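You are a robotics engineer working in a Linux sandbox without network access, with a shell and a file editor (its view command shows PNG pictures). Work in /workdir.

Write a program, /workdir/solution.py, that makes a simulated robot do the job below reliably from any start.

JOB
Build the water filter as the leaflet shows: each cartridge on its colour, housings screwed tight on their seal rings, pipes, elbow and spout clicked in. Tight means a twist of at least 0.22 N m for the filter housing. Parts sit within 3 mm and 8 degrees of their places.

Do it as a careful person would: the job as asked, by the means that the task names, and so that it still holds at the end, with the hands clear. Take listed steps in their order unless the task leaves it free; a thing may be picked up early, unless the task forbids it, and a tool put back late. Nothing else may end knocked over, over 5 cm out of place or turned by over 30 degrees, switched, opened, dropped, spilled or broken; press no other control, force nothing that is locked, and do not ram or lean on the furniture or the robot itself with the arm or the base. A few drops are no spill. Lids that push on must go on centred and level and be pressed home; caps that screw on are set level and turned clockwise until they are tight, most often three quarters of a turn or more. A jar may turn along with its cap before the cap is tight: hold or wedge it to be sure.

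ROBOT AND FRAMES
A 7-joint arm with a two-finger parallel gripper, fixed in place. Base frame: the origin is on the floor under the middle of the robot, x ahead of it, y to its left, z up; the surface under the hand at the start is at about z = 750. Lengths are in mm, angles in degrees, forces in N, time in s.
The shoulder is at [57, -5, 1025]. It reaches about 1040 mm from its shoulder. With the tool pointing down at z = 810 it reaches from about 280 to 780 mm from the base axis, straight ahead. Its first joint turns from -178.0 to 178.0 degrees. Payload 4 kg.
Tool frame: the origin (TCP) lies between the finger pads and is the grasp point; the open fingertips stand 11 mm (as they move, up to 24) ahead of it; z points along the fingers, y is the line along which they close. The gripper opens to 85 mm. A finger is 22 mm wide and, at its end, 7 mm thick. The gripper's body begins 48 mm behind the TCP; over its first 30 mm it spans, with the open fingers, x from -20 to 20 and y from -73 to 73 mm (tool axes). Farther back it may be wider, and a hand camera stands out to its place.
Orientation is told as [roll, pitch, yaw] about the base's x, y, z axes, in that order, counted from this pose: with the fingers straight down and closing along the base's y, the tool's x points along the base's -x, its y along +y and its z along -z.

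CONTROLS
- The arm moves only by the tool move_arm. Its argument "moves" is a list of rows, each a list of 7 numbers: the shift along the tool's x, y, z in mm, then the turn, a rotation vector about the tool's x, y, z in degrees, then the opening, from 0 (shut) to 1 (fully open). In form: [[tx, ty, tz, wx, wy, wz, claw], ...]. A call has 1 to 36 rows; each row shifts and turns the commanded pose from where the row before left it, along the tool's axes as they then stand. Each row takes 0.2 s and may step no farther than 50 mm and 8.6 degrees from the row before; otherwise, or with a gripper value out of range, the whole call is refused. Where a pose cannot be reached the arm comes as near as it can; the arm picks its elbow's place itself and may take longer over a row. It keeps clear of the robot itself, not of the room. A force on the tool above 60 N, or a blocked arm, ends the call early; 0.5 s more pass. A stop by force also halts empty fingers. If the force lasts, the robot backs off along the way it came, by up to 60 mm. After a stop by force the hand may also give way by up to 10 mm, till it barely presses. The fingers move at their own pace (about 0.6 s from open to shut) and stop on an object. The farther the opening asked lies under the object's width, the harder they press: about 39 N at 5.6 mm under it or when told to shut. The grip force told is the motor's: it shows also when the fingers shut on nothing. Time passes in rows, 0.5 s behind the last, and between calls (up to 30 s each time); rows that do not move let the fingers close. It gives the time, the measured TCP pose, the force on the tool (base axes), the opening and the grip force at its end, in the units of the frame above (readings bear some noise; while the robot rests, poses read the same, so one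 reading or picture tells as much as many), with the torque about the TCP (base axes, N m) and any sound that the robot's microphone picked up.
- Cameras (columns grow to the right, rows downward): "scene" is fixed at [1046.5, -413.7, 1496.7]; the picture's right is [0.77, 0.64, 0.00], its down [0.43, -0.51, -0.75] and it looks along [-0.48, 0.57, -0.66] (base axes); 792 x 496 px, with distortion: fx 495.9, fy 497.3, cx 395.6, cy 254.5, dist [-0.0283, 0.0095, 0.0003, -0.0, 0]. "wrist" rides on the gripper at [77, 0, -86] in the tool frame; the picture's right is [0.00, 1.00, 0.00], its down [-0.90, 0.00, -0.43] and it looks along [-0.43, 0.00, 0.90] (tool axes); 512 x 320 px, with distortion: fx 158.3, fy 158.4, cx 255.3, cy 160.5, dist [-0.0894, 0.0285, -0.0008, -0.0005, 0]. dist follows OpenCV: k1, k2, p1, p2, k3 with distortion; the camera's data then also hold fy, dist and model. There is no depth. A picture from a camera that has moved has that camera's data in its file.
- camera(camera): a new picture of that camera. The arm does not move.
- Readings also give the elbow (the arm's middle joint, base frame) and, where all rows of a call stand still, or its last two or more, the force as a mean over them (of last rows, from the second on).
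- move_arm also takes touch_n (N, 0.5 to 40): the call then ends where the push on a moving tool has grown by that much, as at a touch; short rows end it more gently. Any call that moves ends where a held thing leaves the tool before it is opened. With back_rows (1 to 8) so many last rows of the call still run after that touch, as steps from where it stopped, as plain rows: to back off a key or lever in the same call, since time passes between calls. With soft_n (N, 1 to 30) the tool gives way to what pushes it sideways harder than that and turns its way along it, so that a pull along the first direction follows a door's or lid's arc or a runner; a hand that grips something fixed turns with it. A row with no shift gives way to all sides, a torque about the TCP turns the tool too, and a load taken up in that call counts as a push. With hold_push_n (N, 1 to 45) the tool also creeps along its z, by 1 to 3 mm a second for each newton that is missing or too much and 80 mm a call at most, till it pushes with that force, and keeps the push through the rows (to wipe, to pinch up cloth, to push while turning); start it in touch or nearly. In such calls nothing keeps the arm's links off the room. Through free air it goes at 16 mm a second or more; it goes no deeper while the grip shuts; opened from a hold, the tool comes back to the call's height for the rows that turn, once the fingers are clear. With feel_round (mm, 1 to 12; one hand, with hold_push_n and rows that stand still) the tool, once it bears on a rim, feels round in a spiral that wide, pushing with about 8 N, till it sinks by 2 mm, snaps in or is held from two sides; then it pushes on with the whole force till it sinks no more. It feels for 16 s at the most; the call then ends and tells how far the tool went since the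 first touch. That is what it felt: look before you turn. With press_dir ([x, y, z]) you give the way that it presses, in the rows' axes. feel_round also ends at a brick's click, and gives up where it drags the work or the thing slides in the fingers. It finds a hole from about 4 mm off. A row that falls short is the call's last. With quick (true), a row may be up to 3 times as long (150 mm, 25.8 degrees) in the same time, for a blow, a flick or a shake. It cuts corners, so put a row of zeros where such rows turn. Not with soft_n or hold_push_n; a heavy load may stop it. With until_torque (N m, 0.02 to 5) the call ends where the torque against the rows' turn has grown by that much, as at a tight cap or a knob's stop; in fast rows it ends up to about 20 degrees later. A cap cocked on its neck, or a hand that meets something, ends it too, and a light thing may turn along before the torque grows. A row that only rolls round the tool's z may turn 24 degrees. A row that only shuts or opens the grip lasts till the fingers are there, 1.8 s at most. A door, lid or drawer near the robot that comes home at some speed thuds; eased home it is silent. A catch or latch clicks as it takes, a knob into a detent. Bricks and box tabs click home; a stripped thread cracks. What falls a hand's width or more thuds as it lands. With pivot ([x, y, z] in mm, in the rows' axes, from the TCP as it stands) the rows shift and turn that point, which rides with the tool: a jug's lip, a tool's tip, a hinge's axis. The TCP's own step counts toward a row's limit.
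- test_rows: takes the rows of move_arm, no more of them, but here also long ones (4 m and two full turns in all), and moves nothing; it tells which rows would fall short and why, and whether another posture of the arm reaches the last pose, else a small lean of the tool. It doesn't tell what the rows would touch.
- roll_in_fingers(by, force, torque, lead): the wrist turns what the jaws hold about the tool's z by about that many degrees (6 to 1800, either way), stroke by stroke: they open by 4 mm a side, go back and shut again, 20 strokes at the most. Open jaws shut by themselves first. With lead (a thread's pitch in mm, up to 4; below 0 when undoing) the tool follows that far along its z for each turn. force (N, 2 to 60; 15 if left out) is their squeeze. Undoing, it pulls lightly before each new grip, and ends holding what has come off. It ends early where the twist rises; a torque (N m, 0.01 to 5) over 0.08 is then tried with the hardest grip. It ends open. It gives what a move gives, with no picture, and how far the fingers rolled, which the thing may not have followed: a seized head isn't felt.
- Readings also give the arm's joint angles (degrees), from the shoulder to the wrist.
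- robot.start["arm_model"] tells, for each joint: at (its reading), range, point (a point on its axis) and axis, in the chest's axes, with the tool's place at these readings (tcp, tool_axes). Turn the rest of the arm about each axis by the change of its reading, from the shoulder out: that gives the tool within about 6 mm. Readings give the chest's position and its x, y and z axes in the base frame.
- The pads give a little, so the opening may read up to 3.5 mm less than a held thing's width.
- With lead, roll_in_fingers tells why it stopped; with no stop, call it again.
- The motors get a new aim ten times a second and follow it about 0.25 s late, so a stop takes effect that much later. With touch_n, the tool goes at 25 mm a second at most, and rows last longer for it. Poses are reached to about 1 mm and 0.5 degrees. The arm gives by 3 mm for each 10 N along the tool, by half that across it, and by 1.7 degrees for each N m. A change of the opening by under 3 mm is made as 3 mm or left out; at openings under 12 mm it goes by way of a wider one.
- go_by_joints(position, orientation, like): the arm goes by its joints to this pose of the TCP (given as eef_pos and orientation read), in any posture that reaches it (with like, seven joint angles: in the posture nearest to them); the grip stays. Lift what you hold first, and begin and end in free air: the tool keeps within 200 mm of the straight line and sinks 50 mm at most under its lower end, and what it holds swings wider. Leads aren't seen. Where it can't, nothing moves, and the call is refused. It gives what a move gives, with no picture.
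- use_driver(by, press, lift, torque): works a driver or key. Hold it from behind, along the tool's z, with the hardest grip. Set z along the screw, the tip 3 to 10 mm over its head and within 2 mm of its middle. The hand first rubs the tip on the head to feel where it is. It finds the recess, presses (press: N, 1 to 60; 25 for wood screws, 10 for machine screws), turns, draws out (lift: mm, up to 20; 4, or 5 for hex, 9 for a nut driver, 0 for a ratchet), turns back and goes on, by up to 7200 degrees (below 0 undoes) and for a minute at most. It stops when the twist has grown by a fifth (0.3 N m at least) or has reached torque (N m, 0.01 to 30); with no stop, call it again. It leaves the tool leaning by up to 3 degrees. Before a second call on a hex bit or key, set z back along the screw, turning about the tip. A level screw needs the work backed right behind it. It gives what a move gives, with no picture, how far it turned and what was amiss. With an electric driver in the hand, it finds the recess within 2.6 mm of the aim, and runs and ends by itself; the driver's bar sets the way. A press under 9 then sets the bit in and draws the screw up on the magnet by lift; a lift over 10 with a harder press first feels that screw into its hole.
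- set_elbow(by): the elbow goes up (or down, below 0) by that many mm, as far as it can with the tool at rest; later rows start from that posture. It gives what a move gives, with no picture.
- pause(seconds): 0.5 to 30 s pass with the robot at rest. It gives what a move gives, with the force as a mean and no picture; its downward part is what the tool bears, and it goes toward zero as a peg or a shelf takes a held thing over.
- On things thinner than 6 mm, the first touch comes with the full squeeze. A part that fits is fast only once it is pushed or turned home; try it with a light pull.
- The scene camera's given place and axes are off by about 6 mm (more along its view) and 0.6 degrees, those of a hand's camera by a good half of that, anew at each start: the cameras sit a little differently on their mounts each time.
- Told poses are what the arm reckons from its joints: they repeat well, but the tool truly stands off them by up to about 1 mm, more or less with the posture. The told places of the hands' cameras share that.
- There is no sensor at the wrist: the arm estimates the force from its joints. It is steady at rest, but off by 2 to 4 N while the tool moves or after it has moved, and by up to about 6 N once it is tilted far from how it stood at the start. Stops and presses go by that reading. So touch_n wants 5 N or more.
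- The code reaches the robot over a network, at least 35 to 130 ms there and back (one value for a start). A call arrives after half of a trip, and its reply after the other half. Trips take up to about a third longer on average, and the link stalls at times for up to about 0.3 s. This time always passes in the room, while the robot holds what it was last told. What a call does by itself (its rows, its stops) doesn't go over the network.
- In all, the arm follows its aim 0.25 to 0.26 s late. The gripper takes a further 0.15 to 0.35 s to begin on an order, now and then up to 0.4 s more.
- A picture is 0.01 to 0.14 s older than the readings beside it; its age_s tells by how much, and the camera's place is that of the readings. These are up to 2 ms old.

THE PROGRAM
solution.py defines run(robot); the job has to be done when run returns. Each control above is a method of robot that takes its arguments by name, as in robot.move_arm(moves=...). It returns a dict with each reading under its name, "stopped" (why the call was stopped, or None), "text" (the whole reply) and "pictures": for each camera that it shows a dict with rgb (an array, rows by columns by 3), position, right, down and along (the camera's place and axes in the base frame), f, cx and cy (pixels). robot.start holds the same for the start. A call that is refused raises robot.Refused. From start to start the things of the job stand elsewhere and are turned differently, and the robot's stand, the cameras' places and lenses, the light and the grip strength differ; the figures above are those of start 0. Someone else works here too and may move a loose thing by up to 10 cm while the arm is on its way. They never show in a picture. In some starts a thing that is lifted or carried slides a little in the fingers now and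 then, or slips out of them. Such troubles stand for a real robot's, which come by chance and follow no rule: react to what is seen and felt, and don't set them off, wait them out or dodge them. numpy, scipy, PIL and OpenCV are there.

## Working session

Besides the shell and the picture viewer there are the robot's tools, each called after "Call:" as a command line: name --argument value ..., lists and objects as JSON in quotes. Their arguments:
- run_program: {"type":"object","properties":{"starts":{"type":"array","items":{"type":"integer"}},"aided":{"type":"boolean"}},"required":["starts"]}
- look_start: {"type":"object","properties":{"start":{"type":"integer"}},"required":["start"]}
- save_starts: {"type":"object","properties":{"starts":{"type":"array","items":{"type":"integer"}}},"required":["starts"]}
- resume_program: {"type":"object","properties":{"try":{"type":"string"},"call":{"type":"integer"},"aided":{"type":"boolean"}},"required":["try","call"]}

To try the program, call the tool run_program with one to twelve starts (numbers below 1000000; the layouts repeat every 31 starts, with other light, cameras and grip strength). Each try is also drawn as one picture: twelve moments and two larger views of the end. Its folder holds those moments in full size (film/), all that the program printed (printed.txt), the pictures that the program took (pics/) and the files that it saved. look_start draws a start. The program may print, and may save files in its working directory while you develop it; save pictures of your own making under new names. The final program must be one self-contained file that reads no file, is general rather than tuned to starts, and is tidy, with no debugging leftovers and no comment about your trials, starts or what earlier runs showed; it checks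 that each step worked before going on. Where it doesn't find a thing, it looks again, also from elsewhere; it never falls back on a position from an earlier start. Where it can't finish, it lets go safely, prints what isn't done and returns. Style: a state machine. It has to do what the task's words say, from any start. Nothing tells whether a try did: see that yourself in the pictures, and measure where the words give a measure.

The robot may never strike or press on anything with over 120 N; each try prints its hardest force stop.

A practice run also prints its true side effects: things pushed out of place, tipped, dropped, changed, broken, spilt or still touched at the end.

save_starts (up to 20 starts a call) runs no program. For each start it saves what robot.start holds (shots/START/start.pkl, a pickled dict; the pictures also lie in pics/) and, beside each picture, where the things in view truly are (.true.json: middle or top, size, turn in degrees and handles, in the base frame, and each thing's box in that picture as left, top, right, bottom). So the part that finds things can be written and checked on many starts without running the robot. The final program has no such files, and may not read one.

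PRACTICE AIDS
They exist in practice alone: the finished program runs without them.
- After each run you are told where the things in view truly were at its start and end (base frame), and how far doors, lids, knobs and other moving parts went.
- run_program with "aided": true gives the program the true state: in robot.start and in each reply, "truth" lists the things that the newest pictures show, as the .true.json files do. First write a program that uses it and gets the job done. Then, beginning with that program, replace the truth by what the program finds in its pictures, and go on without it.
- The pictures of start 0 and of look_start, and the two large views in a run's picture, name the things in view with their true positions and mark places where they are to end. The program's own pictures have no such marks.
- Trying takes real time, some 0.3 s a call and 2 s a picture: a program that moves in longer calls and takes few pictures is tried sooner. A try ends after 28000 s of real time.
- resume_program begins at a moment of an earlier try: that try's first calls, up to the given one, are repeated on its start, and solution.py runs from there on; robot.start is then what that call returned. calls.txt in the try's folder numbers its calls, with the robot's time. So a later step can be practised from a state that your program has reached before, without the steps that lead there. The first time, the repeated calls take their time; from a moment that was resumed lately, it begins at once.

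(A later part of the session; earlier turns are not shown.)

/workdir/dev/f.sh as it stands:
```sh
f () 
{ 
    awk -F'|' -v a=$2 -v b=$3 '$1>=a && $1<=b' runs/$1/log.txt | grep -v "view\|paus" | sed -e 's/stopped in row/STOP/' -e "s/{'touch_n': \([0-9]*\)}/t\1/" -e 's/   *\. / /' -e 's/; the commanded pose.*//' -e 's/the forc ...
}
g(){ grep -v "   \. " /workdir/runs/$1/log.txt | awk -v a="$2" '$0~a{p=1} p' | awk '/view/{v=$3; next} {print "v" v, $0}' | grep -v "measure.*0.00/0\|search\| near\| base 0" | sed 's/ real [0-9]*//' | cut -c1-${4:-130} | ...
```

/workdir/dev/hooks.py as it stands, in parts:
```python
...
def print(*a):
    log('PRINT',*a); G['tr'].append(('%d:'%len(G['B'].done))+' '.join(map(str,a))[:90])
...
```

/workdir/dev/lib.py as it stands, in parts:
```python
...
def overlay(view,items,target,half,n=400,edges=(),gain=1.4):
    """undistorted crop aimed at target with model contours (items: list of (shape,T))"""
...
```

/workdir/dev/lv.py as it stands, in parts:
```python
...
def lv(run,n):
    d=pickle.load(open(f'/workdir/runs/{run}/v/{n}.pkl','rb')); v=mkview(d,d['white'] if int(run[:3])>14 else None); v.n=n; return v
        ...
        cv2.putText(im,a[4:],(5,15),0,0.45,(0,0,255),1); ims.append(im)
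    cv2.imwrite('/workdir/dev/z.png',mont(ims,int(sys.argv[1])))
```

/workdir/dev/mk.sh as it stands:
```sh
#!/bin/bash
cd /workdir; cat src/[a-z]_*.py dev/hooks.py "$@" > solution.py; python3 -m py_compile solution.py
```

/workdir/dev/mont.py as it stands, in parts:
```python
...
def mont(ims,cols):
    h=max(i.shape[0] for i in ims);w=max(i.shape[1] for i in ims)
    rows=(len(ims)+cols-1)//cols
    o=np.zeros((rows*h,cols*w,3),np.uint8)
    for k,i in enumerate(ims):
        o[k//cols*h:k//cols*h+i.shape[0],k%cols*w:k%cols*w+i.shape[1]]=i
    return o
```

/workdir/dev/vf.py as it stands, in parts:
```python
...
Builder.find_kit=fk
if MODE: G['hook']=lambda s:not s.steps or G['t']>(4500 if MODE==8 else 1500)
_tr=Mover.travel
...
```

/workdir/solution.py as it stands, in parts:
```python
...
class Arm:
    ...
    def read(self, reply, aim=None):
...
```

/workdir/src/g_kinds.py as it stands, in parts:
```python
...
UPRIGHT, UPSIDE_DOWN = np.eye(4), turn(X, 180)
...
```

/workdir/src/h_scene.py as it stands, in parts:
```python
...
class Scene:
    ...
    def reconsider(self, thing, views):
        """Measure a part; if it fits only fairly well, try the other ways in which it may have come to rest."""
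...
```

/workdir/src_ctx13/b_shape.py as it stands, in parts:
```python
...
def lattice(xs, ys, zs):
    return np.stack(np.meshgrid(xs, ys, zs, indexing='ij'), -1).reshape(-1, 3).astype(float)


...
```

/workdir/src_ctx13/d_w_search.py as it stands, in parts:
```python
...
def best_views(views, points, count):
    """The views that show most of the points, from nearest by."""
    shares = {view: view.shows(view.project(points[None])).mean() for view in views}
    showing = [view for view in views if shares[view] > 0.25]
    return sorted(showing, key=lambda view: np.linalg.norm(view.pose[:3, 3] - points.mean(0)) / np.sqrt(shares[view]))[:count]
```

```bash
cd /workdir && cat dev/t6.py; cat dev/t2.py
```

```text
# offline: first survey of logged runs against the truth.  t6.py run ...
exec(open('/workdir/dev/lv.py').read().split("if __name__")[0])
for r in sys.argv[1:]:
    s=int(r.split('start')[1])%31
    V=[lv(r,n) for n in range(2,17)]; sc,kin,_,d=lscene(r,'step0')
    for v in V: v.pose=v.told@d['correction']; v.tool=v.told@inverse(d['told_mount']); mask_hand(v,v.tool,v.width)
    sc.things=[]; t0=time.time(); sc.find_missing(V,sc.tray[:3,3],600)
    C=np.array([t['centre'] for t in things(s)],float)
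    print(r,'%.0fs'%(time.time()-t0),'missing',[k.name for k in KINDS if sc.missing(k)],'off',[(t.kind.name,t.middle) for t in sc.things if np.linalg.norm(C-t.middle,axis=1).min()>5])
exec(open('/workdir/dev/survey.py').read().split("if __name")[0])
import os
def load(s):
    if isinstance(s,str):
        d=pickle.load(open(s,'rb')); sc=Scene(); sc.base,sc.tray,sc.leaflet,sc.ground=d['base'],d['tray'],d['leaflet'],d['ground']; sc.things=[Thing(KINDS[k],T,m) for k,T,m in d['things']]
        return sc
    if not os.path.exists(f'dev/sc{s}.pkl'):
        d=pickle.load(open(f'dev/scene{s}.pkl','rb')); sc=Scene(); sc.base,sc.tray,sc.leaflet=d['base'],d['tray'],d['leaflet']; sc.things=[Thing(KINDS[k],T) for k,T in d['things']]
        V,B=survey(s); sc.map_ground(V[1:])
        for t in sc.things: t.pose=sc.measure(t,V[1:]).pose
        pickle.dump(dict(base=sc.base,tray=sc.tray,leaflet=sc.leaflet,ground=sc.ground,things=[(KINDS.index(t.kind),t.pose,t.mounted) for t in sc.things]),open(f'dev/sc{s}.pkl','wb'))
    return load(f'dev/sc{s}.pkl')
def simulate(sc,kin,name,only=None):
    P=Planner(sc,kin); o=name+' '; t0=time.time()
    steps=[(PIPES,a,PLUGGED) for a in PIPE_SEATS]+[(ELBOWS,INLET,PLUGGED)]+[(RINGS,a,SLIPPED_ON) for a in NECKS]+[(k,a,LOWERED_IN) for k,a in zip(CARTRIDGES,NECKS)]+[(HOUSINGS,a,SCREWED_ON) for a in NECKS]+[(SPOUTS,OUTLET,PLUGGED)]
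    for kind,at,S in steps:
        goal=Place(sc.base@shift(*at,S.release),S.rise,True); home=sc.base@shift(*at,S.home)
        th=min(sc.loose(kind),key=P.ease)
        for n in range(7):
            if only and kind not in only: break
            t1=time.time(); tr=P.plan(th,goal); dt=time.time()-t1
            if not np.isfinite(tr.cost): o+=kind.name[:3]+':NONE '; break
            a=tr.thing.pose@tr.twin@tr.grasp.pose; b=tr.place.pose@tr.grasp.pose
            o+='%s%s(%.1f w%d %d>%d%s) '%(tr.thing.kind.name[:3],'' if tr.place.seat else '-park',tr.cost,tr.grasp.width,angle_between(a[:3,2],-Z),angle_between(b[:3,2],-Z),' t%d'%dt if dt>8 else '') if tr.cost>2.5 or not tr.place.seat or n else ''
            tr.thing.pose=tr.place.pose
            if not tr.place.seat: tr.thing.pose=tr.thing.kind.lying(tr.thing.pose,sc.floor(tr.thing.middle)); continue
            for k in range(5):
                yaw=untwist(inverse(home)@th.pose)[5]
                if not kind.swivels or abs(yaw)<3: break
                try: t1=time.time(); _,g,tools=P.swivel(th,-yaw); o+='t%d:'%(time.time()-t1)
                except Trouble: o+='NOSWIVEL '; break
                th.pose=tools[-1]@inverse(g.pose); o+='sw%d(w%d l%d) '%(yaw,g.width,angle_between(tools[0][:3,2],-Z))
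            break
        if kind.pushes:
            try: P.push(th,home,kind.pushes)
            except Trouble: o+='NOPUSH:%s '%kind.name
        th.mounted=True; th.pose=home
    print(o,'t%.0f'%(time.time()-t0),flush=True)
if __name__=='__main__':
  for s in [int(a) for a in sys.argv[1:]] or LAY:
    simulate(load(s),Kinematics(pickle.load(open(f'shots/{s}/start.pkl','rb'))),'L%d'%s)
```

```bash
cd /workdir && R=$(ls runs | grep "^031\|^026"); A=$(echo "$R" | head -12); B=$(echo "$R" | tail -12); (python3 dev/t6.py $A > /tmp/t6a.txt 2>&1 &) ; python3 dev/t6.py $B > /tmp/t6b.txt 2>&1; sleep 20; cat /tmp/t6a.txt /tmp/t6b.txt | cut -c1-200
```

```text
026_start187 14s missing [] off []
026_start196 14s missing [] off []
026_start201 13s missing [] off []
026_start204 15s missing [] off []
026_start205 14s missing [] off []
026_start206 14s missing [] off []
026_start209 16s missing [] off []
026_start211 16s missing [] off []
026_start213 15s missing [] off []
026_start214 14s missing [] off []
026_start215 15s missing [] off []
026_start216 14s missing [] off []
031_start218 15s missing [] off []
031_start220 16s missing [] off []
031_start221 14s missing [] off []
031_start224 15s missing [] off []
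031_start227 15s missing [] off []
031_start230 15s missing [] off []
031_start233 16s missing [] off []
031_start235 16s missing [] off []
031_start238 15s missing [] off []
031_start243 15s missing [] off []
031_start244 15s missing [] off []
031_start245 14s missing [] off []
```

```bash
cd /workdir && sed -i "s/if np.linalg.norm(C-t.middle,axis=1).min()>5\])/if np.linalg.norm(C-t.middle,axis=1).min()>5 or (t.kind in (PIPES,ELBOWS) and t.pose[2,2]<-.7)])/" dev/t6.py && R=$(ls runs | grep "^031\|^026"); A=$(echo "$R" | head -12); B=$(echo "$R" | tail -12); (python3 dev/t6.py $A > /tmp/t6a.txt 2>&1; python3 dev/t2.py 1 5 > /tmp/t2a.txt 2>&1 ) & python3 dev/t6.py $B > /tmp/t6b.txt 2>&1; python3 dev/t2.py 16 20 > /tmp/t2b.txt 2>&1; wait; cat /tmp/t6a.txt /tmp/t6b.txt | grep -v "missing \[\] off \[\]" | cut -c1-200; cat /tmp/t2a.txt /tmp/t2b.txt | cut -c1-600
```

```text
L1 elb-park(10.8 w15 9>9) elb(5.0 w36 59>30) spo-park(24.9 w10 40>40 t20) spo(8.5 w18 47>45) t9:sw-149(w10 l30) t2:sw-108(w10 l20)  t57
L5 pip-park(9.0 w56 0>0) pip(4.0 w56 59>30) elb-park(9.6 w37 15>10) elb(4.4 w36 59>30) spo(10.4 w10 18>14 t9)  t37
L16 pip(6.0 w15 15>15) elb-park(13.4 w15 6>6) elb(7.9 w36 44>44) t0:sw-89(w15 l0) spo-park(16.3 w18 18>18 t12) spo(7.7 w18 47>44) t4:sw75(w10 l0)  t42
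L20 elb-park(14.6 w36 15>15) elb(7.7 w36 59>30) t0:sw-29(w15 l0) spo(6.7 w18 33>59) t4:sw89(w10 l0)  t35
```

```bash
cd /workdir
dev/mk.sh dev/v2.py dev/vf.py; cat dev/v2.py | head -20; python3 -c "
print([12400+l+31*k for l,k in ((1,1),(2,1),(15,1),(14,1),(8,3),(20,1),(26,1),(5,1))])"
```

```text
wrap_(Builder,'tighten',lambda s,r:log(' tight',r))
def hook(s):
    if G['t']>3200: return True
G['hook']=hook
wrap_(Planner,'shove',lambda s,r,*a:log(' shove',r and [f1(apply(T,(0,0,fingertip(0)))) for T in r]))
[12432, 12433, 12446, 12445, 12501, 12451, 12457, 12436]
```

```bash
cd /workdir && sed -i 's/(4500 if MODE==8 else 1500)/(4500 if MODE==8 else 2500)/' dev/vf.py && dev/mk.sh dev/v2.py dev/vf.py && python3 -c "import ast;ast.parse(open('solution.py').read())"
```

```text
(no output)
```

Call:
run_program --starts '[24802,24815,24801,12432,12433,12446,12445,12501,12451,12457,12436]'

```text
start 24802: the program ran to its end; ended at 2762 s after 1761 calls; force stops 0; side effects: none; picture: runs/033_start24802/film.png
truly, at the start (base frame, mm): filter base middle [513.0, 273.0, 781.0], turned -45.0 degrees; seal ring middle [341.0, 237.0, 766.0], turned -45.0 degrees; sediment cartridge middle [258.0, 282.0, 805.0], turned -65.0 degrees; seal ring middle [407.0, 169.0, 766.0], turned -45.0 degrees; carbon cartridge middle [323.0, 409.0, 805.0], turned 129.0 degrees; seal ring middle [474.0, 102.0, 766.0], turned -45.0 degrees; mineral cartridge middle [194.0, 353.0, 805.0], turned 13.0 degrees; filter housing middle [660.0, 130.0, 818.0], turned -46.0 degrees; filter housing middle [670.0, -38.0, 818.0], turned -153.0 degrees; filter housing middle [609.0, 79.0, 818.0], turned -40.0 degrees; link pipe middle [427.0, 484.0, 773.0], turned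 -50.0 degrees; link pipe middle [306.0, 477.0, 773.0], turned 35.0 degrees; inlet elbow middle [271.0, 515.0, 763.0], turned -160.0 degrees; filter spout middle [741.0, 132.0, 769.0], turned 12.0 degrees
truly, at the end (base frame, mm): filter base middle [518.0, 216.0, 781.0], turned -45.0 degrees; sediment cartridge middle [473.0, 292.0, 841.0], turned -74.0 degrees; seal ring middle [593.0, 172.0, 793.0], turned -54.0 degrees; carbon cartridge middle [533.0, 232.0, 841.0], turned 109.0 degrees; mineral cartridge middle [593.0, 171.0, 841.0], turned -15.0 degrees; filter housing middle [473.0, 292.0, 859.0], turned -25.0 degrees; filter housing middle [593.0, 172.0, 859.0], turned -146.0 degrees; filter housing middle [533.0, 232.0, 859.0], turned -23.0 degrees; link pipe middle [518.0, 157.0, 812.0], turned -45.0 degrees; link pipe middle [458.0, 216.0, 812.0], turned -45.0 degrees; inlet elbow middle [387.0, 287.0, 812.0], turned -44.0 degrees; filter spout middle [566.0, 78.0, 865.0], turned -44.0 degrees; filter kit tray middle [468.0, 233.0, 770.0], turned -45.0 degrees
done 13 t=2761 real=3107 0:CARRY: the pipe slipped out of the fingers | 1:CARRY: the pipe slipped out of the fingers | 1:SEAT: the part sits too badly in the fingers | 2:CARRY: the elbow slipped out of the fingers | 4:CARRY: the seal ring slipped out of the fingers | 9:CARRY: the housing slipped out of the fingers | 10:CARRY: the housing slipped out of the fingers | 10:CHECK: the housing is not in its seat | 12:CARRY: the spout slipped out of the fingers | 12:PICK: the spout slipped out of the fingers | 12:CARRY: the spout slipped out of the fingers | 12:CARRY: the spout slipped out of the fingers

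start 24815: the program ran to its end; ended at 1493 s after 984 calls; force stops 0; side effects: none; picture: runs/033_start24815/film.png
truly, at the start (base frame, mm): filter base middle [532.0, 334.0, 781.0], turned -45.0 degrees; seal ring middle [361.0, 297.0, 766.0], turned -45.0 degrees; sediment cartridge middle [248.0, 346.0, 805.0], turned -69.0 degrees; seal ring middle [428.0, 230.0, 766.0], turned -45.0 degrees; carbon cartridge middle [330.0, 355.0, 805.0], turned 133.0 degrees; seal ring middle [495.0, 163.0, 766.0], turned -45.0 degrees; mineral cartridge middle [176.0, 469.0, 805.0], turned 124.0 degrees; filter housing middle [850.0, 307.0, 813.0], turned -44.0 degrees; filter housing middle [667.0, 1.0, 818.0], turned 78.0 degrees; filter housing middle [680.0, 138.0, 818.0], turned 43.0 degrees; link pipe middle [389.0, 544.0, 775.0], turned -126.0 degrees; link pipe middle [330.0, 438.0, 773.0], turned 1.0 degrees; inlet elbow middle [85.0, 422.0, 757.0], turned 101.0 degrees; filter spout middle [527.0, 90.0, 767.0], turned -135.0 degrees; filter kit tray middle [490.0, 292.0, 770.0], turned -45.0 degrees
truly, at the end (base frame, mm): filter base middle [533.0, 335.0, 781.0], turned -45.0 degrees; seal ring middle [608.0, 291.0, 793.0], turned -59.0 degrees; sediment cartridge middle [487.0, 411.0, 841.0], turned -80.0 degrees; seal ring middle [548.0, 351.0, 793.0], turned -56.0 degrees; carbon cartridge middle [549.0, 352.0, 841.0], turned 110.0 degrees; seal ring middle [487.0, 411.0, 793.0], turned -72.0 degrees; mineral cartridge middle [609.0, 291.0, 841.0], turned 88.0 degrees; filter housing middle [608.0, 291.0, 859.0], turned -51.0 degrees; filter housing middle [488.0, 411.0, 859.0], turned 112.0 degrees; filter housing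 middle [548.0, 351.0, 859.0], turned 55.0 degrees; link pipe middle [533.0, 276.0, 811.0], turned 135.0 degrees; link pipe middle [473.0, 336.0, 812.0], turned -45.0 degrees; inlet elbow middle [402.0, 407.0, 811.0], turned -47.0 degrees; filter spout middle [580.0, 196.0, 865.0], turned -45.0 degrees; filter kit tray middle [490.0, 292.0, 770.0], turned -45.0 degrees; filter leaflet middle [652.0, 523.0, 883.0], turned -46.0 degrees
done 13 t=1492 real=1794 11:CARRY: the housing slipped out of the fingers | 12:PICK: the spout slipped out of the fingers

start 24801: the program ran to its end; ended at 2080 s after 1368 calls; force stops 0; side effects: none; picture: runs/033_start24801/film.png
truly, at the start (base frame, mm): filter base middle [658.0, 359.0, 781.0], turned 133.0 degrees; seal ring middle [423.0, 366.0, 766.0], turned -47.0 degrees; sediment cartridge middle [443.0, 665.0, 805.0], turned 174.0 degrees; seal ring middle [488.0, 297.0, 766.0], turned -47.0 degrees; carbon cartridge middle [360.0, 470.0, 805.0], turned 25.0 degrees; seal ring middle [553.0, 228.0, 766.0], turned -47.0 degrees; mineral cartridge middle [239.0, 522.0, 805.0], turned 74.0 degrees; filter housing middle [902.0, 332.0, 813.0], turned -168.0 degrees; filter housing middle [781.0, 154.0, 818.0], turned -27.0 degrees; filter housing middle [667.0, 122.0, 818.0], turned 179.0 degrees; link pipe middle [502.0, 521.0, 773.0], turned -40.0 degrees; link pipe middle [330.0, 663.0, 771.0], turned 3.0 degrees; inlet elbow middle [350.0, 400.0, 763.0], turned 125.0 degrees; filter spout middle [855.0, 238.0, 763.0], turned 5.0 degrees
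truly, at the end (base frame, mm): filter base middle [656.0, 359.0, 781.0], turned 132.0 degrees; seal ring middle [641.0, 344.0, 793.0], turned -67.0 degrees; sediment cartridge middle [697.0, 282.0, 841.0], turned 148.0 degrees; seal ring middle [697.0, 281.0, 793.0], turned -113.0 degrees; carbon cartridge middle [641.0, 345.0, 841.0], turned -7.0 degrees; seal ring middle [582.0, 407.0, 793.0], turned -6.0 degrees; mineral cartridge middle [583.0, 408.0, 841.0], turned 57.0 degrees; filter housing middle [583.0, 407.0, 859.0], turned -167.0 degrees; filter housing middle [640.0, 344.0, 859.0], turned -12.0 degrees; filter housing middle [698.0, 282.0, 859.0], turned -166.0 degrees; link pipe middle [716.0, 356.0, 812.0], turned -48.0 degrees; link pipe middle [659.0, 419.0, 811.0], turned -48.0 degrees; inlet elbow middle [783.0, 282.0, 811.0], turned 129.0 degrees; filter spout middle [614.0, 501.0, 866.0], turned 133.0 degrees; filter kit tray middle [552.0, 357.0, 770.0], turned -47.0 degrees; filter leaflet middle [772.0, 608.0, 883.0], turned -38.0 degrees
done 13 t=2080 real=2483 3:CARRY: the seal ring slipped out of the fingers | 5:CARRY: the seal ring slipped out of the fingers | 12:PICK: the fingers closed to 0 mm, not on the spout | 12:PICK: a move ended early: stopped in row 4: the force on the tool changed by as much as wa | 12:CARRY: the spout slipped out of the fingers

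start 12432: the program ran to its end; ended at 1511 s after 1027 calls; force stops 0; side effects: none; picture: runs/033_start12432/film.png
truly, at the start (base frame, mm): filter base middle [658.0, 359.0, 781.0], turned 133.0 degrees; seal ring middle [423.0, 366.0, 766.0], turned -47.0 degrees; sediment cartridge middle [443.0, 665.0, 805.0], turned 174.0 degrees; seal ring middle [488.0, 297.0, 766.0], turned -47.0 degrees; carbon cartridge middle [360.0, 470.0, 805.0], turned 25.0 degrees; seal ring middle [553.0, 228.0, 766.0], turned -47.0 degrees; mineral cartridge middle [239.0, 522.0, 805.0], turned 74.0 degrees; filter housing middle [902.0, 332.0, 813.0], turned -168.0 degrees; filter housing middle [781.0, 154.0, 818.0], turned -27.0 degrees; filter housing middle [667.0, 122.0, 818.0], turned 179.0 degrees; link pipe middle [502.0, 521.0, 773.0], turned -40.0 degrees; link pipe middle [330.0, 663.0, 771.0], turned 3.0 degrees; inlet elbow middle [350.0, 400.0, 763.0], turned 125.0 degrees; filter spout middle [855.0, 238.0, 763.0], turned 5.0 degrees; filter kit tray middle [552.0, 357.0, 770.0], turned -47.0 degrees
truly, at the end (base frame, mm): filter base middle [658.0, 359.0, 781.0], turned 133.0 degrees; seal ring middle [423.0, 366.0, 766.0], turned -47.0 degrees; sediment cartridge middle [443.0, 665.0, 805.0], turned 174.0 degrees; seal ring middle [488.0, 297.0, 766.0], turned -47.0 degrees; carbon cartridge middle [360.0, 470.0, 805.0], turned 25.0 degrees; seal ring middle [553.0, 228.0, 766.0], turned -47.0 degrees; mineral cartridge middle [239.0, 522.0, 805.0], turned 74.0 degrees; filter housing middle [902.0, 332.0, 813.0], turned -168.0 degrees; filter housing middle [781.0, 155.0, 818.0], turned -27.0 degrees; filter housing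 middle [667.0, 122.0, 818.0], turned 179.0 degrees; link pipe middle [116.0, 634.0, 768.0], turned -180.0 degrees; link pipe middle [718.0, 356.0, 812.0], turned -47.0 degrees; inlet elbow middle [350.0, 400.0, 763.0], turned 125.0 degrees; filter spout middle [855.0, 238.0, 763.0], turned 8.0 degrees
done 1 t=1511 real=1557 0:CARRY: the pipe slipped out of the fingers | 1:CARRY: the pipe slipped out of the fingers | 1:PLAN: the pipe has been tried too often | 1:Not done: pipe, elbow, spout

start 12433: the program ran to its end; ended at 783 s after 556 calls; force stops 0; side effects: none; picture: runs/033_start12433/film.png
truly, at the start (base frame, mm): filter base middle [513.0, 273.0, 781.0], turned -45.0 degrees; seal ring middle [341.0, 237.0, 766.0], turned -45.0 degrees; sediment cartridge middle [258.0, 282.0, 805.0], turned -65.0 degrees; seal ring middle [407.0, 169.0, 766.0], turned -45.0 degrees; carbon cartridge middle [323.0, 409.0, 805.0], turned 129.0 degrees; seal ring middle [474.0, 102.0, 766.0], turned -45.0 degrees; mineral cartridge middle [194.0, 353.0, 805.0], turned 13.0 degrees; filter housing middle [660.0, 130.0, 818.0], turned -46.0 degrees; filter housing middle [670.0, -38.0, 818.0], turned -153.0 degrees; filter housing middle [609.0, 79.0, 818.0], turned -40.0 degrees; link pipe middle [427.0, 484.0, 773.0], turned -50.0 degrees; link pipe middle [306.0, 477.0, 773.0], turned 35.0 degrees; inlet elbow middle [271.0, 515.0, 763.0], turned -160.0 degrees; filter spout middle [741.0, 132.0, 769.0], turned 12.0 degrees
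truly, at the end (base frame, mm): filter base middle [513.0, 273.0, 781.0], turned -45.0 degrees; seal ring middle [341.0, 237.0, 766.0], turned -45.0 degrees; sediment cartridge middle [258.0, 282.0, 805.0], turned -65.0 degrees; seal ring middle [407.0, 169.0, 766.0], turned -45.0 degrees; carbon cartridge middle [323.0, 409.0, 805.0], turned 129.0 degrees; seal ring middle [474.0, 102.0, 766.0], turned -45.0 degrees; mineral cartridge middle [194.0, 353.0, 805.0], turned 13.0 degrees; filter housing middle [660.0, 130.0, 818.0], turned -46.0 degrees; filter housing middle [670.0, -38.0, 818.0], turned -153.0 degrees; filter housing middle [609.0, 79.0, 818.0], turned -40.0 degrees; link pipe middle [460.0, 377.0, 807.0], turned -42.0 degrees; link pipe middle [453.0, 274.0, 812.0], turned -45.0 degrees; inlet elbow middle [271.0, 515.0, 763.0], turned -160.0 degrees; filter spout middle [741.0, 132.0, 769.0], turned 12.0 degrees
done 1 t=782 real=1117 0:CARRY: the pipe slipped out of the fingers | 1:SURVEY: no pipe is found | 1:SURVEY: no pipe is found | 1:SURVEY: no pipe is found | 1:SURVEY: no pipe is found | 1:Not done: pipe, elbow, spout

start 12446: the program ran to its end; ended at 3117 s after 1881 calls; force stops 0; side effects: none; picture: runs/033_start12446/film.png
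truly, at the start (base frame, mm): filter base middle [532.0, 334.0, 781.0], turned -45.0 degrees; seal ring middle [361.0, 297.0, 766.0], turned -45.0 degrees; sediment cartridge middle [248.0, 346.0, 805.0], turned -69.0 degrees; seal ring middle [428.0, 230.0, 766.0], turned -45.0 degrees; carbon cartridge middle [330.0, 355.0, 805.0], turned 133.0 degrees; seal ring middle [495.0, 163.0, 766.0], turned -45.0 degrees; mineral cartridge middle [176.0, 469.0, 805.0], turned 124.0 degrees; filter housing middle [850.0, 307.0, 813.0], turned -44.0 degrees; filter housing middle [667.0, 1.0, 818.0], turned 78.0 degrees; filter housing middle [680.0, 138.0, 818.0], turned 43.0 degrees; link pipe middle [389.0, 544.0, 775.0], turned -126.0 degrees; link pipe middle [330.0, 438.0, 773.0], turned 1.0 degrees; inlet elbow middle [85.0, 422.0, 757.0], turned 101.0 degrees; filter spout middle [527.0, 90.0, 767.0], turned -135.0 degrees; filter kit tray middle [490.0, 292.0, 770.0], turned -45.0 degrees
truly, at the end (base frame, mm): filter base middle [532.0, 334.0, 781.0], turned -45.0 degrees; seal ring middle [361.0, 297.0, 766.0], turned -45.0 degrees; sediment cartridge middle [299.0, 527.0, 805.0], turned -63.0 degrees; seal ring middle [428.0, 230.0, 766.0], turned -45.0 degrees; carbon cartridge middle [709.0, -111.0, 800.0], turned 63.0 degrees; seal ring middle [70.0, 530.0, 778.0], turned 78.0 degrees; mineral cartridge middle [539.0, 88.0, 805.0], turned 61.0 degrees; filter housing middle [850.0, 307.0, 813.0], turned -44.0 degrees; filter housing middle [667.0, 1.0, 818.0], turned 78.0 degrees; filter housing middle [680.0, 138.0, 818.0], turned 43.0 degrees; link pipe middle [532.0, 275.0, 812.0], turned 135.0 degrees; link pipe middle [473.0, 335.0, 811.0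], turned -45.0 degrees; inlet elbow middle [402.0, 405.0, 811.0], turned -44.0 degrees; filter spout middle [42.0, 554.0, 759.0], turned 1.0 degrees
done 3 t=3117 real=3276 0:CARRY: the pipe slipped out of the fingers | 1:CARRY: the pipe slipped out of the fingers | 2:CARRY: the elbow slipped out of the fingers | 3:CARRY: the spout slipped out of the fingers | 3:SEAT: the spout does not go into its seat | 3:PICK: the fingers closed to 23 mm, not on the spout | 3:PICK: the fingers closed to 23 mm, not on the spout | 3:LOCATE: a seal ring is no longer where it was | 3:SEAT: a move ended early: stopped in row 3: the force on the tool changed by as much as wa | 3:PLAN: the spout has been tried too often | 3:Not done: spout

start 12445: the program ran to its end; ended at 1055 s after 724 calls; force stops 0; side effects: filter inlet on the floor; picture: runs/033_start12445/film.png
truly, at the start (base frame, mm): filter base middle [568.0, 370.0, 781.0], turned -45.0 degrees; seal ring middle [396.0, 332.0, 766.0], turned -45.0 degrees; sediment cartridge middle [334.0, 559.0, 805.0], turned -149.0 degrees; seal ring middle [463.0, 265.0, 766.0], turned -45.0 degrees; carbon cartridge middle [285.0, 518.0, 805.0], turned -75.0 degrees; seal ring middle [530.0, 198.0, 766.0], turned -45.0 degrees; mineral cartridge middle [243.0, 476.0, 805.0], turned -45.0 degrees; filter housing middle [781.0, 206.0, 818.0], turned -46.0 degrees; filter housing middle [692.0, 146.0, 818.0], turned -33.0 degrees; filter housing middle [615.0, 58.0, 818.0], turned 73.0 degrees; link pipe middle [424.0, 602.0, 773.0], turned -148.0 degrees; link pipe middle [290.0, 346.0, 767.0], turned 12.0 degrees; inlet elbow middle [126.0, 537.0, 758.0], turned -99.0 degrees; filter spout middle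 [844.0, 151.0, 764.0], turned -87.0 degrees; filter kit tray middle [525.0, 327.0, 770.0], turned -45.0 degrees
truly, at the end (base frame, mm): filter base middle [568.0, 370.0, 781.0], turned -45.0 degrees; seal ring middle [396.0, 332.0, 766.0], turned -45.0 degrees; sediment cartridge middle [334.0, 559.0, 805.0], turned -149.0 degrees; seal ring middle [463.0, 265.0, 766.0], turned -45.0 degrees; carbon cartridge middle [285.0, 518.0, 805.0], turned -75.0 degrees; seal ring middle [530.0, 198.0, 766.0], turned -45.0 degrees; mineral cartridge middle [136.0, 647.0, 800.0], turned -35.0 degrees; filter housing middle [781.0, 206.0, 818.0], turned -46.0 degrees; filter housing middle [692.0, 146.0, 818.0], turned -33.0 degrees; filter housing middle [615.0, 58.0, 818.0], turned 73.0 degrees; link pipe middle [568.0, 310.0, 812.0], turned -45.0 degrees; link pipe middle [508.0, 370.0, 812.0], turned -45.0 degrees; filter spout middle [844.0, 151.0, 764.0], turned -88.0 degrees
done 2 t=1055 real=1345 0:CARRY: the pipe slipped out of the fingers | 1:CARRY: the pipe slipped out of the fingers | 2:CARRY: the elbow slipped out of the fingers | 2:SURVEY: no elbow is found | 2:SURVEY: no elbow is found | 2:SURVEY: no elbow is found | 2:SURVEY: no elbow is found | 2:Not done: elbow, spout

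start 12501: the program ran to its end; ended at 764 s after 560 calls; force stops 0; side effects: none; picture: runs/033_start12501/film.png
truly, at the start (base frame, mm): filter base middle [639.0, 299.0, 781.0], turned -45.0 degrees; seal ring middle [467.0, 262.0, 766.0], turned -45.0 degrees; sediment cartridge middle [402.0, 310.0, 805.0], turned -78.0 degrees; seal ring middle [534.0, 194.0, 766.0], turned -45.0 degrees; carbon cartridge middle [408.0, 408.0, 805.0], turned 20.0 degrees; seal ring middle [601.0, 127.0, 766.0], turned -45.0 degrees; mineral cartridge middle [298.0, 424.0, 805.0], turned -3.0 degrees; filter housing middle [821.0, 134.0, 818.0], turned 43.0 degrees; filter housing middle [771.0, 1.0, 818.0], turned -74.0 degrees; filter housing middle [699.0, 41.0, 818.0], turned -45.0 degrees; link pipe middle [485.0, 518.0, 775.0], turned 160.0 degrees; link pipe middle [279.0, 330.0, 771.0], turned -145.0 degrees; inlet elbow middle [350.0, 489.0, 763.0], turned 130.0 degrees; filter spout middle [620.0, 51.0, 766.0], turned -135.0 degrees
truly, at the end (base frame, mm): filter base middle [638.0, 299.0, 781.0], turned -45.0 degrees; seal ring middle [467.0, 262.0, 766.0], turned -45.0 degrees; sediment cartridge middle [402.0, 310.0, 805.0], turned -78.0 degrees; seal ring middle [534.0, 194.0, 766.0], turned -45.0 degrees; carbon cartridge middle [408.0, 408.0, 805.0], turned 20.0 degrees; seal ring middle [601.0, 127.0, 766.0], turned -45.0 degrees; mineral cartridge middle [298.0, 424.0, 805.0], turned -3.0 degrees; filter housing middle [821.0, 134.0, 818.0], turned 43.0 degrees; filter housing middle [771.0, 1.0, 818.0], turned -74.0 degrees; filter housing middle [699.0, 41.0, 818.0], turned -45.0 degrees; link pipe middle [602.0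, 326.0, 809.0], turned 134.0 degrees; link pipe middle [579.0, 300.0, 811.0], turned 135.0 degrees; inlet elbow middle [350.0, 489.0, 763.0], turned 130.0 degrees; filter spout middle [620.0, 51.0, 766.0], turned -135.0 degrees
done 1 t=764 real=1127 0:CARRY: the pipe slipped out of the fingers | 1:SURVEY: no pipe is found | 1:SURVEY: no pipe is found | 1:SURVEY: no pipe is found | 1:SURVEY: no pipe is found | 1:Not done: pipe, elbow, spout

start 12451: the program ran to its end; ended at 897 s after 581 calls; force stops 0; side effects: none; picture: runs/033_start12451/film.png
truly, at the start (base frame, mm): filter base middle [518.0, 343.0, 781.0], turned -45.0 degrees; seal ring middle [346.0, 306.0, 766.0], turned -45.0 degrees; sediment cartridge middle [214.0, 463.0, 805.0], turned 138.0 degrees; seal ring middle [413.0, 239.0, 766.0], turned -45.0 degrees; carbon cartridge middle [281.0, 394.0, 805.0], turned -56.0 degrees; seal ring middle [480.0, 172.0, 766.0], turned -45.0 degrees; mineral cartridge middle [320.0, 456.0, 805.0], turned 17.0 degrees; filter housing middle [862.0, 305.0, 813.0], turned 136.0 degrees; filter housing middle [567.0, 124.0, 818.0], turned 126.0 degrees; filter housing middle [619.0, 43.0, 818.0], turned 114.0 degrees; link pipe middle [398.0, 542.0, 775.0], turned -45.0 degrees; link pipe middle [203.0, 550.0, 771.0], turned -100.0 degrees; inlet elbow middle [300.0, 659.0, 763.0], turned -145.0 degrees; filter spout middle [702.0, 68.0, 763.0], turned -110.0 degrees; filter kit tray middle [476.0, 301.0, 770.0], turned -45.0 degrees
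truly, at the end (base frame, mm): filter base middle [518.0, 343.0, 781.0], turned -45.0 degrees; seal ring middle [346.0, 306.0, 766.0], turned -45.0 degrees; sediment cartridge middle [214.0, 463.0, 805.0], turned 138.0 degrees; seal ring middle [413.0, 239.0, 766.0], turned -45.0 degrees; carbon cartridge middle [281.0, 394.0, 805.0], turned -56.0 degrees; seal ring middle [480.0, 172.0, 766.0], turned -45.0 degrees; mineral cartridge middle [320.0, 456.0, 805.0], turned 17.0 degrees; filter housing middle [862.0, 305.0, 813.0], turned 136.0 degrees; filter housing middle [567.0, 124.0, 818.0], turned 126.0 degrees; filter housing middle [619.0, 43.0, 818.0], turned 114.0 degrees; link pipe middle [518.0, 284.0, 811.0], turned -45.0 degrees; link pipe middle [458.0, 344.0, 811.0], turned 135.0 degrees; inlet elbow middle [388.0, 415.0, 812.0], turned -45.0 degrees; filter spout middle [565.0, 205.0, 865.0], turned -45.0 degrees; filter kit tray middle [476.0, 301.0, 770.0], turned -45.0 degrees
done 4 t=896 real=1227 0:CARRY: the pipe slipped out of the fingers | 1:CARRY: the pipe slipped out of the fingers | 2:CARRY: the elbow slipped out of the fingers | 3:CARRY: the spout slipped out of the fingers

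start 12457: the program ran to its end; ended at 873 s after 591 calls; force stops 0; side effects: none; picture: runs/033_start12457/film.png
truly, at the start (base frame, mm): filter base middle [462.0, 334.0, 781.0], turned -45.0 degrees; seal ring middle [290.0, 297.0, 766.0], turned -45.0 degrees; sediment cartridge middle [193.0, 445.0, 805.0], turned 27.0 degrees; seal ring middle [357.0, 230.0, 766.0], turned -45.0 degrees; carbon cartridge middle [256.0, 465.0, 805.0], turned 140.0 degrees; seal ring middle [424.0, 163.0, 766.0], turned -45.0 degrees; mineral cartridge middle [211.0, 530.0, 805.0], turned 63.0 degrees; filter housing middle [660.0, 169.0, 818.0], turned 43.0 degrees; filter housing middle [581.0, 25.0, 818.0], turned -129.0 degrees; filter housing middle [535.0, 117.0, 818.0], turned -77.0 degrees; link pipe middle [320.0, 520.0, 773.0], turned 162.0 degrees; link pipe middle [115.0, 515.0, 765.0], turned 116.0 degrees; inlet elbow middle [132.0, 406.0, 763.0], turned -165.0 degrees; filter spout middle [754.0, 89.0, 769.0], turned 125.0 degrees
truly, at the end (base frame, mm): filter base middle [462.0, 334.0, 781.0], turned -45.0 degrees; seal ring middle [290.0, 297.0, 766.0], turned -45.0 degrees; sediment cartridge middle [193.0, 445.0, 805.0], turned 27.0 degrees; seal ring middle [357.0, 230.0, 766.0], turned -45.0 degrees; carbon cartridge middle [256.0, 465.0, 805.0], turned 140.0 degrees; seal ring middle [424.0, 163.0, 766.0], turned -45.0 degrees; mineral cartridge middle [670.0, -138.0, 800.0], turned -26.0 degrees; filter housing middle [660.0, 169.0, 818.0], turned 43.0 degrees; filter housing middle [581.0, 25.0, 818.0], turned -129.0 degrees; filter housing middle [535.0, 117.0, 818.0], turned -77.0 degrees; link pipe middle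 [367.0, 396.0, 799.0], turned 101.0 degrees; link pipe middle [402.0, 335.0, 811.0], turned -45.0 degrees; inlet elbow middle [132.0, 406.0, 763.0], turned -165.0 degrees; filter spout middle [754.0, 89.0, 769.0], turned 125.0 degrees
done 1 t=872 real=1232 0:CARRY: the pipe slipped out of the fingers | 1:SURVEY: no pipe is found | 1:SURVEY: no pipe is found | 1:SURVEY: no pipe is found | 1:SURVEY: no pipe is found | 1:Not done: pipe, elbow, spout

start 12436: the program ran to its end; ended at 882 s after 590 calls; force stops 0; side effects: none; picture: runs/033_start12436/film.png
truly, at the start (base frame, mm): filter base middle [482.0, 334.0, 781.0], turned -45.0 degrees; seal ring middle [310.0, 297.0, 766.0], turned -45.0 degrees; sediment cartridge middle [260.0, 400.0, 805.0], turned -43.0 degrees; seal ring middle [377.0, 230.0, 766.0], turned -45.0 degrees; carbon cartridge middle [212.0, 554.0, 805.0], turned 153.0 degrees; seal ring middle [444.0, 163.0, 766.0], turned -45.0 degrees; mineral cartridge middle [169.0, 456.0, 805.0], turned -131.0 degrees; filter housing middle [712.0, 192.0, 818.0], turned 130.0 degrees; filter housing middle [587.0, 45.0, 818.0], turned 159.0 degrees; filter housing middle [509.0, 99.0, 818.0], turned 129.0 degrees; link pipe middle [362.0, 532.0, 775.0], turned -45.0 degrees; link pipe middle [186.0, 272.0, 758.0], turned 112.0 degrees; inlet elbow middle [304.0, 632.0, 765.0], turned -41.0 degrees; filter spout middle [740.0, 133.0, 828.0], turned -45.0 degrees
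truly, at the end (base frame, mm): filter base middle [482.0, 334.0, 781.0], turned -45.0 degrees; seal ring middle [310.0, 297.0, 766.0], turned -45.0 degrees; sediment cartridge middle [260.0, 400.0, 805.0], turned -43.0 degrees; seal ring middle [377.0, 230.0, 766.0], turned -45.0 degrees; carbon cartridge middle [212.0, 554.0, 805.0], turned 153.0 degrees; seal ring middle [444.0, 163.0, 766.0], turned -45.0 degrees; mineral cartridge middle [169.0, 456.0, 805.0], turned -131.0 degrees; filter housing middle [712.0, 192.0, 818.0], turned 130.0 degrees; filter housing middle [587.0, 45.0, 818.0], turned 159.0 degrees; filter housing middle [509.0, 99.0, 818.0], turned 129.0 degrees; link pipe middle [441.0, 353.0, 803.0], turned -45.0 degrees; link pipe middle [422.0, 335.0, 811.0], turned 135.0 degrees; inlet elbow middle [304.0, 632.0, 765.0], turned -41.0 degrees; filter spout middle [740.0, 133.0, 828.0], turned -45.0 degrees
done 1 t=882 real=1237 0:CARRY: the pipe slipped out of the fingers | 1:SURVEY: no pipe is found | 1:SURVEY: no pipe is found | 1:SURVEY: no pipe is found | 1:SURVEY: no pipe is found | 1:Not done: pipe, elbow, spout
```

```bash
cd /workdir
cat > dev/t36.py <<'E'
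# nearest views of a point: t36.py run x,y,z first last
exec(open('/workdir/dev/lv.py').read().split("if __name__")[0])
ims=[]
for a in sys.argv[1:]:
    run,p,n0,n1=a.split(':'); p=np.array(p.split(','),float)
    V=[lv(run,n) for n in range(int(n0),int(n1)+1)]
    for v in best_views(V,p[None]+lattice([-10,10],[-10,10],[0]),4):
        im=overlay(v,[],p,55,n=330,gain=1.1); cv2.putText(im,'%s:%d'%(run[9:],v.n),(5,15),0,0.45,(0,0,255),1); ims.append(im)
cv2.imwrite('/workdir/dev/z.png',mont(ims,4))
E
for s in 12433 12501 12457 12436; do grep -h "SURVEY\| view" runs/033_start$s/log.txt | grep -A1 "SURVEY 1" | grep view | awk '{printf "%s ",$NF}'; echo; done
```

```text
59 87 115 143 
59 87 115 143 
64 92 120 148 
64 92 120 148 
```

```bash
cd /workdir && . dev/f.sh; grep -h "SURVEY\| view\|DROP" runs/033_start12433/log.txt | grep -B1 -A1 "SURVEY\|DROP" | tr '\n' ' ' | cut -c1-900; echo; python3 dev/t36.py 033_start12433:460,377,807:59:86 033_start12501:602,326,809:59:86 033_start12457:367,396,799:64:91 033_start12436:441,353,803:64:91
```

```text
68|116   view 20 68|116 DROP 0.6 74|125 SURVEY 0 pipe real 168 78|131   view 21 -- 211|313   view 58 211|313 SURVEY 1 pipe real 504 215|318   view 59 -- 296|405   view 86 296|405 PRINT SURVEY: no pipe is found 297|430 SURVEY 1 pipe real 688 301|433   view 87 -- 382|517   view 114 382|517 PRINT SURVEY: no pipe is found 383|543 SURVEY 1 pipe real 844 387|547   view 115 -- 468|635   view 142 468|635 PRINT SURVEY: no pipe is found 469|662 SURVEY 1 pipe real 974 473|666   view 143 -- 554|754   view 170 554|754 PRINT SURVEY: no pipe is found 
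```

View /workdir/dev/z.png

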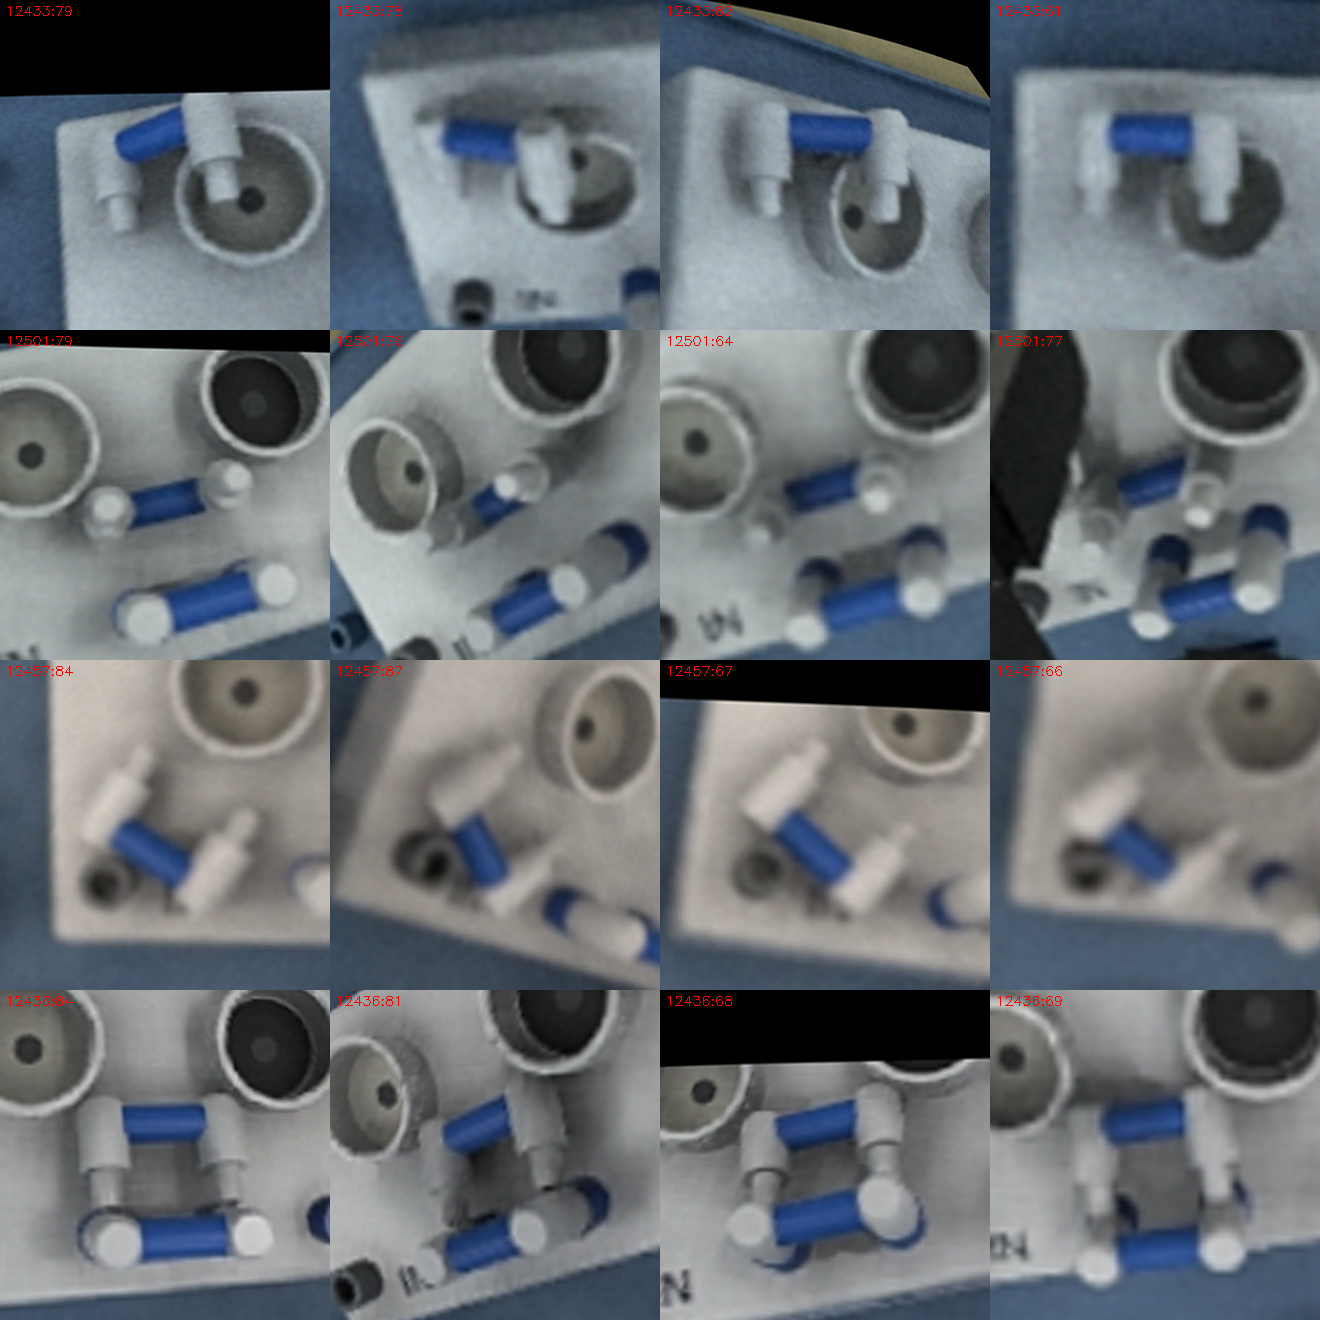

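```bash
cd /workdir && grep -h "search pipe" runs/033_start12433/log.txt | sed -n '4,16p' | cut -c1-170; for s in 12501 12457 12436; do echo $s; awk '/SURVEY 1/{p=1} p' runs/033_start$s/log.txt | grep -h "search pipe (True" | sed -n '1,6p' | cut -c1-170; done; ls runs/033_start12433/v | grep -v "^[0-9]"
```

```text
165|232  search pipe (False, 0) []
165|232  search pipe (True, 0) ['0.19[465.1 385.5 819.0]', '0.19[459.5 377.2 808.5]', '0.15[464.3 261.6 795.6]', '0.15[493.6 230.0 796.5]']
165|232  search pipe (False, 12) []
165|232  search pipe (True, 12) ['0.19[459.5 377.2 808.5]', '0.19[459.5 377.3 808.6]', '0.13[529.4 209.3 804.9]', '0.11[436.4 291.0 804.3]']
165|232  search pipe (False, 24) []
165|232  search pipe (True, 24) ['0.21[462.1 376.9 803.4]', '0.19[459.6 377.1 808.5]', '0.12[443.9 290.5 800.7]', '0.11[449.6 290.1 806.0]']
165|232  search pipe (False, 40) []
165|232  search pipe (True, 40) ['0.22[462.2 377.1 803.2]', '0.19[461.9 376.9 803.6]', '0.19[459.5 377.2 808.6]', '0.11[533.1 206.0 812.7]']
165|232  search pipe (False, 60) []
165|232  search pipe (True, 60) ['0.21[462.1 377.0 803.4]', '0.21[462.0 376.9 803.4]', '0.13[530.1 204.6 807.3]', '0.12[530.3 204.6 807.1]']
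242|346  search pipe (False, 0) []
242|346  search pipe (True, 0) ['0.24[469.0 383.1 798.2]', '0.18[527.4 200.7 795.2]', '0.17[458.5 378.5 811.7]', '0.17[681.1 396.0 808.6]']
296|405  search pipe (False, 0) []
12501
246|339  search pipe (True, 0) ['0.23[785.0 435.4 808.3]', '0.20[600.8 325.6 808.9]', '0.14[634.3 249.2 798.7]', '0.13[779.5 461.5 805.5]']
300|398  search pipe (True, 0) ['0.17[600.8 325.1 809.5]', '0.13[646.7 225.0 797.8]', '0.12[794.1 411.3 803.0]', '0.09[592.9 318.0 801.1]']
300|398  search pipe (True, 12) ['0.17[600.8 325.1 809.6]', '0.17[600.8 325.1 809.6]', '0.17[600.8 325.1 809.6]', '0.17[600.8 325.1 809.6]']
300|398  search pipe (True, 24) ['0.13[602.6 325.5 809.2]', '0.13[603.6 326.8 809.1]', '0.12[657.7 227.6 795.4]', '0.12[783.0 424.9 812.8]']
300|398  search pipe (True, 40) ['0.12[792.6 418.5 822.9]', '0.11[606.2 329.3 806.0]', '0.11[775.3 444.9 819.9]', '0.10[606.3 329.2 806.2]']
300|398  search pipe (True, 60) ['0.17[776.1 443.7 821.8]', '0.16[774.2 446.9 818.7]', '0.16[776.2 443.5 821.8]', '0.15[774.2 447.0 818.7]']
12457
277|412  search pipe (True, 0) ['0.22[347.7 387.5 799.4]', '0.19[360.0 393.0 810.6]', '0.19[347.5 405.2 795.7]', '0.13[368.1 394.7 801.0]']
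331|475  search pipe (True, 0) ['0.23[360.7 393.1 790.1]', '0.19[347.1 390.3 801.6]', '0.13[354.6 392.3 811.2]', '0.13[467.5 261.0 793.9]']
331|475  search pipe (True, 12) ['0.19[347.2 390.3 801.6]', '0.18[347.1 390.4 801.9]', '0.18[347.2 390.5 798.6]', '0.15[359.7 392.5 811.4]']
331|475  search pipe (True, 24) ['0.17[347.1 390.2 800.9]', '0.15[348.2 389.4 805.2]', '0.15[368.1 394.5 800.0]', '0.14[360.1 392.7 811.2]']
331|475  search pipe (True, 40) ['0.17[351.8 389.5 809.6]', '0.16[368.0 394.5 799.3]', '0.12[367.9 394.3 803.4]', '0.11[366.6 394.1 806.3]']
331|475  search pipe (True, 60) ['0.18[347.1 390.3 801.0]', '0.17[347.0 390.2 801.1]', '0.15[368.0 394.5 799.5]', '0.15[351.2 389.7 809.0]']
12436
276|411  search pipe (True, 0) ['0.24[448.7 361.2 790.8]', '0.18[456.1 368.5 799.3]', '0.13[449.3 360.2 812.5]', '0.11[644.7 393.9 803.0]']
330|477  search pipe (True, 0) ['0.23[448.7 361.6 791.3]', '0.19[641.5 399.1 811.3]', '0.18[455.6 368.5 798.5]', '0.15[441.1 353.8 804.3]']
330|477  search pipe (True, 12) ['0.20[455.5 368.4 797.7]', '0.20[455.6 368.5 798.3]', '0.15[441.1 353.8 804.3]', '0.15[441.1 353.8 804.0]']
330|477  search pipe (True, 24) ['0.18[455.1 368.2 796.7]', '0.18[440.8 353.6 802.8]', '0.16[441.1 353.9 804.4]', '0.15[455.2 368.9 803.5]']
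330|477  search pipe (True, 40) ['0.21[455.0 367.9 796.1]', '0.13[500.6 267.3 810.8]', '0.13[453.4 368.7 806.5]', '0.13[501.0 267.5 811.7]']
330|477  search pipe (True, 60) ['0.19[455.2 368.2 796.8]', '0.18[455.2 368.2 796.7]', '0.16[440.8 353.6 803.1]', '0.14[440.9 353.7 803.6]']
plan18.pkl
plan52.pkl
step0.pkl
step1.pkl
```

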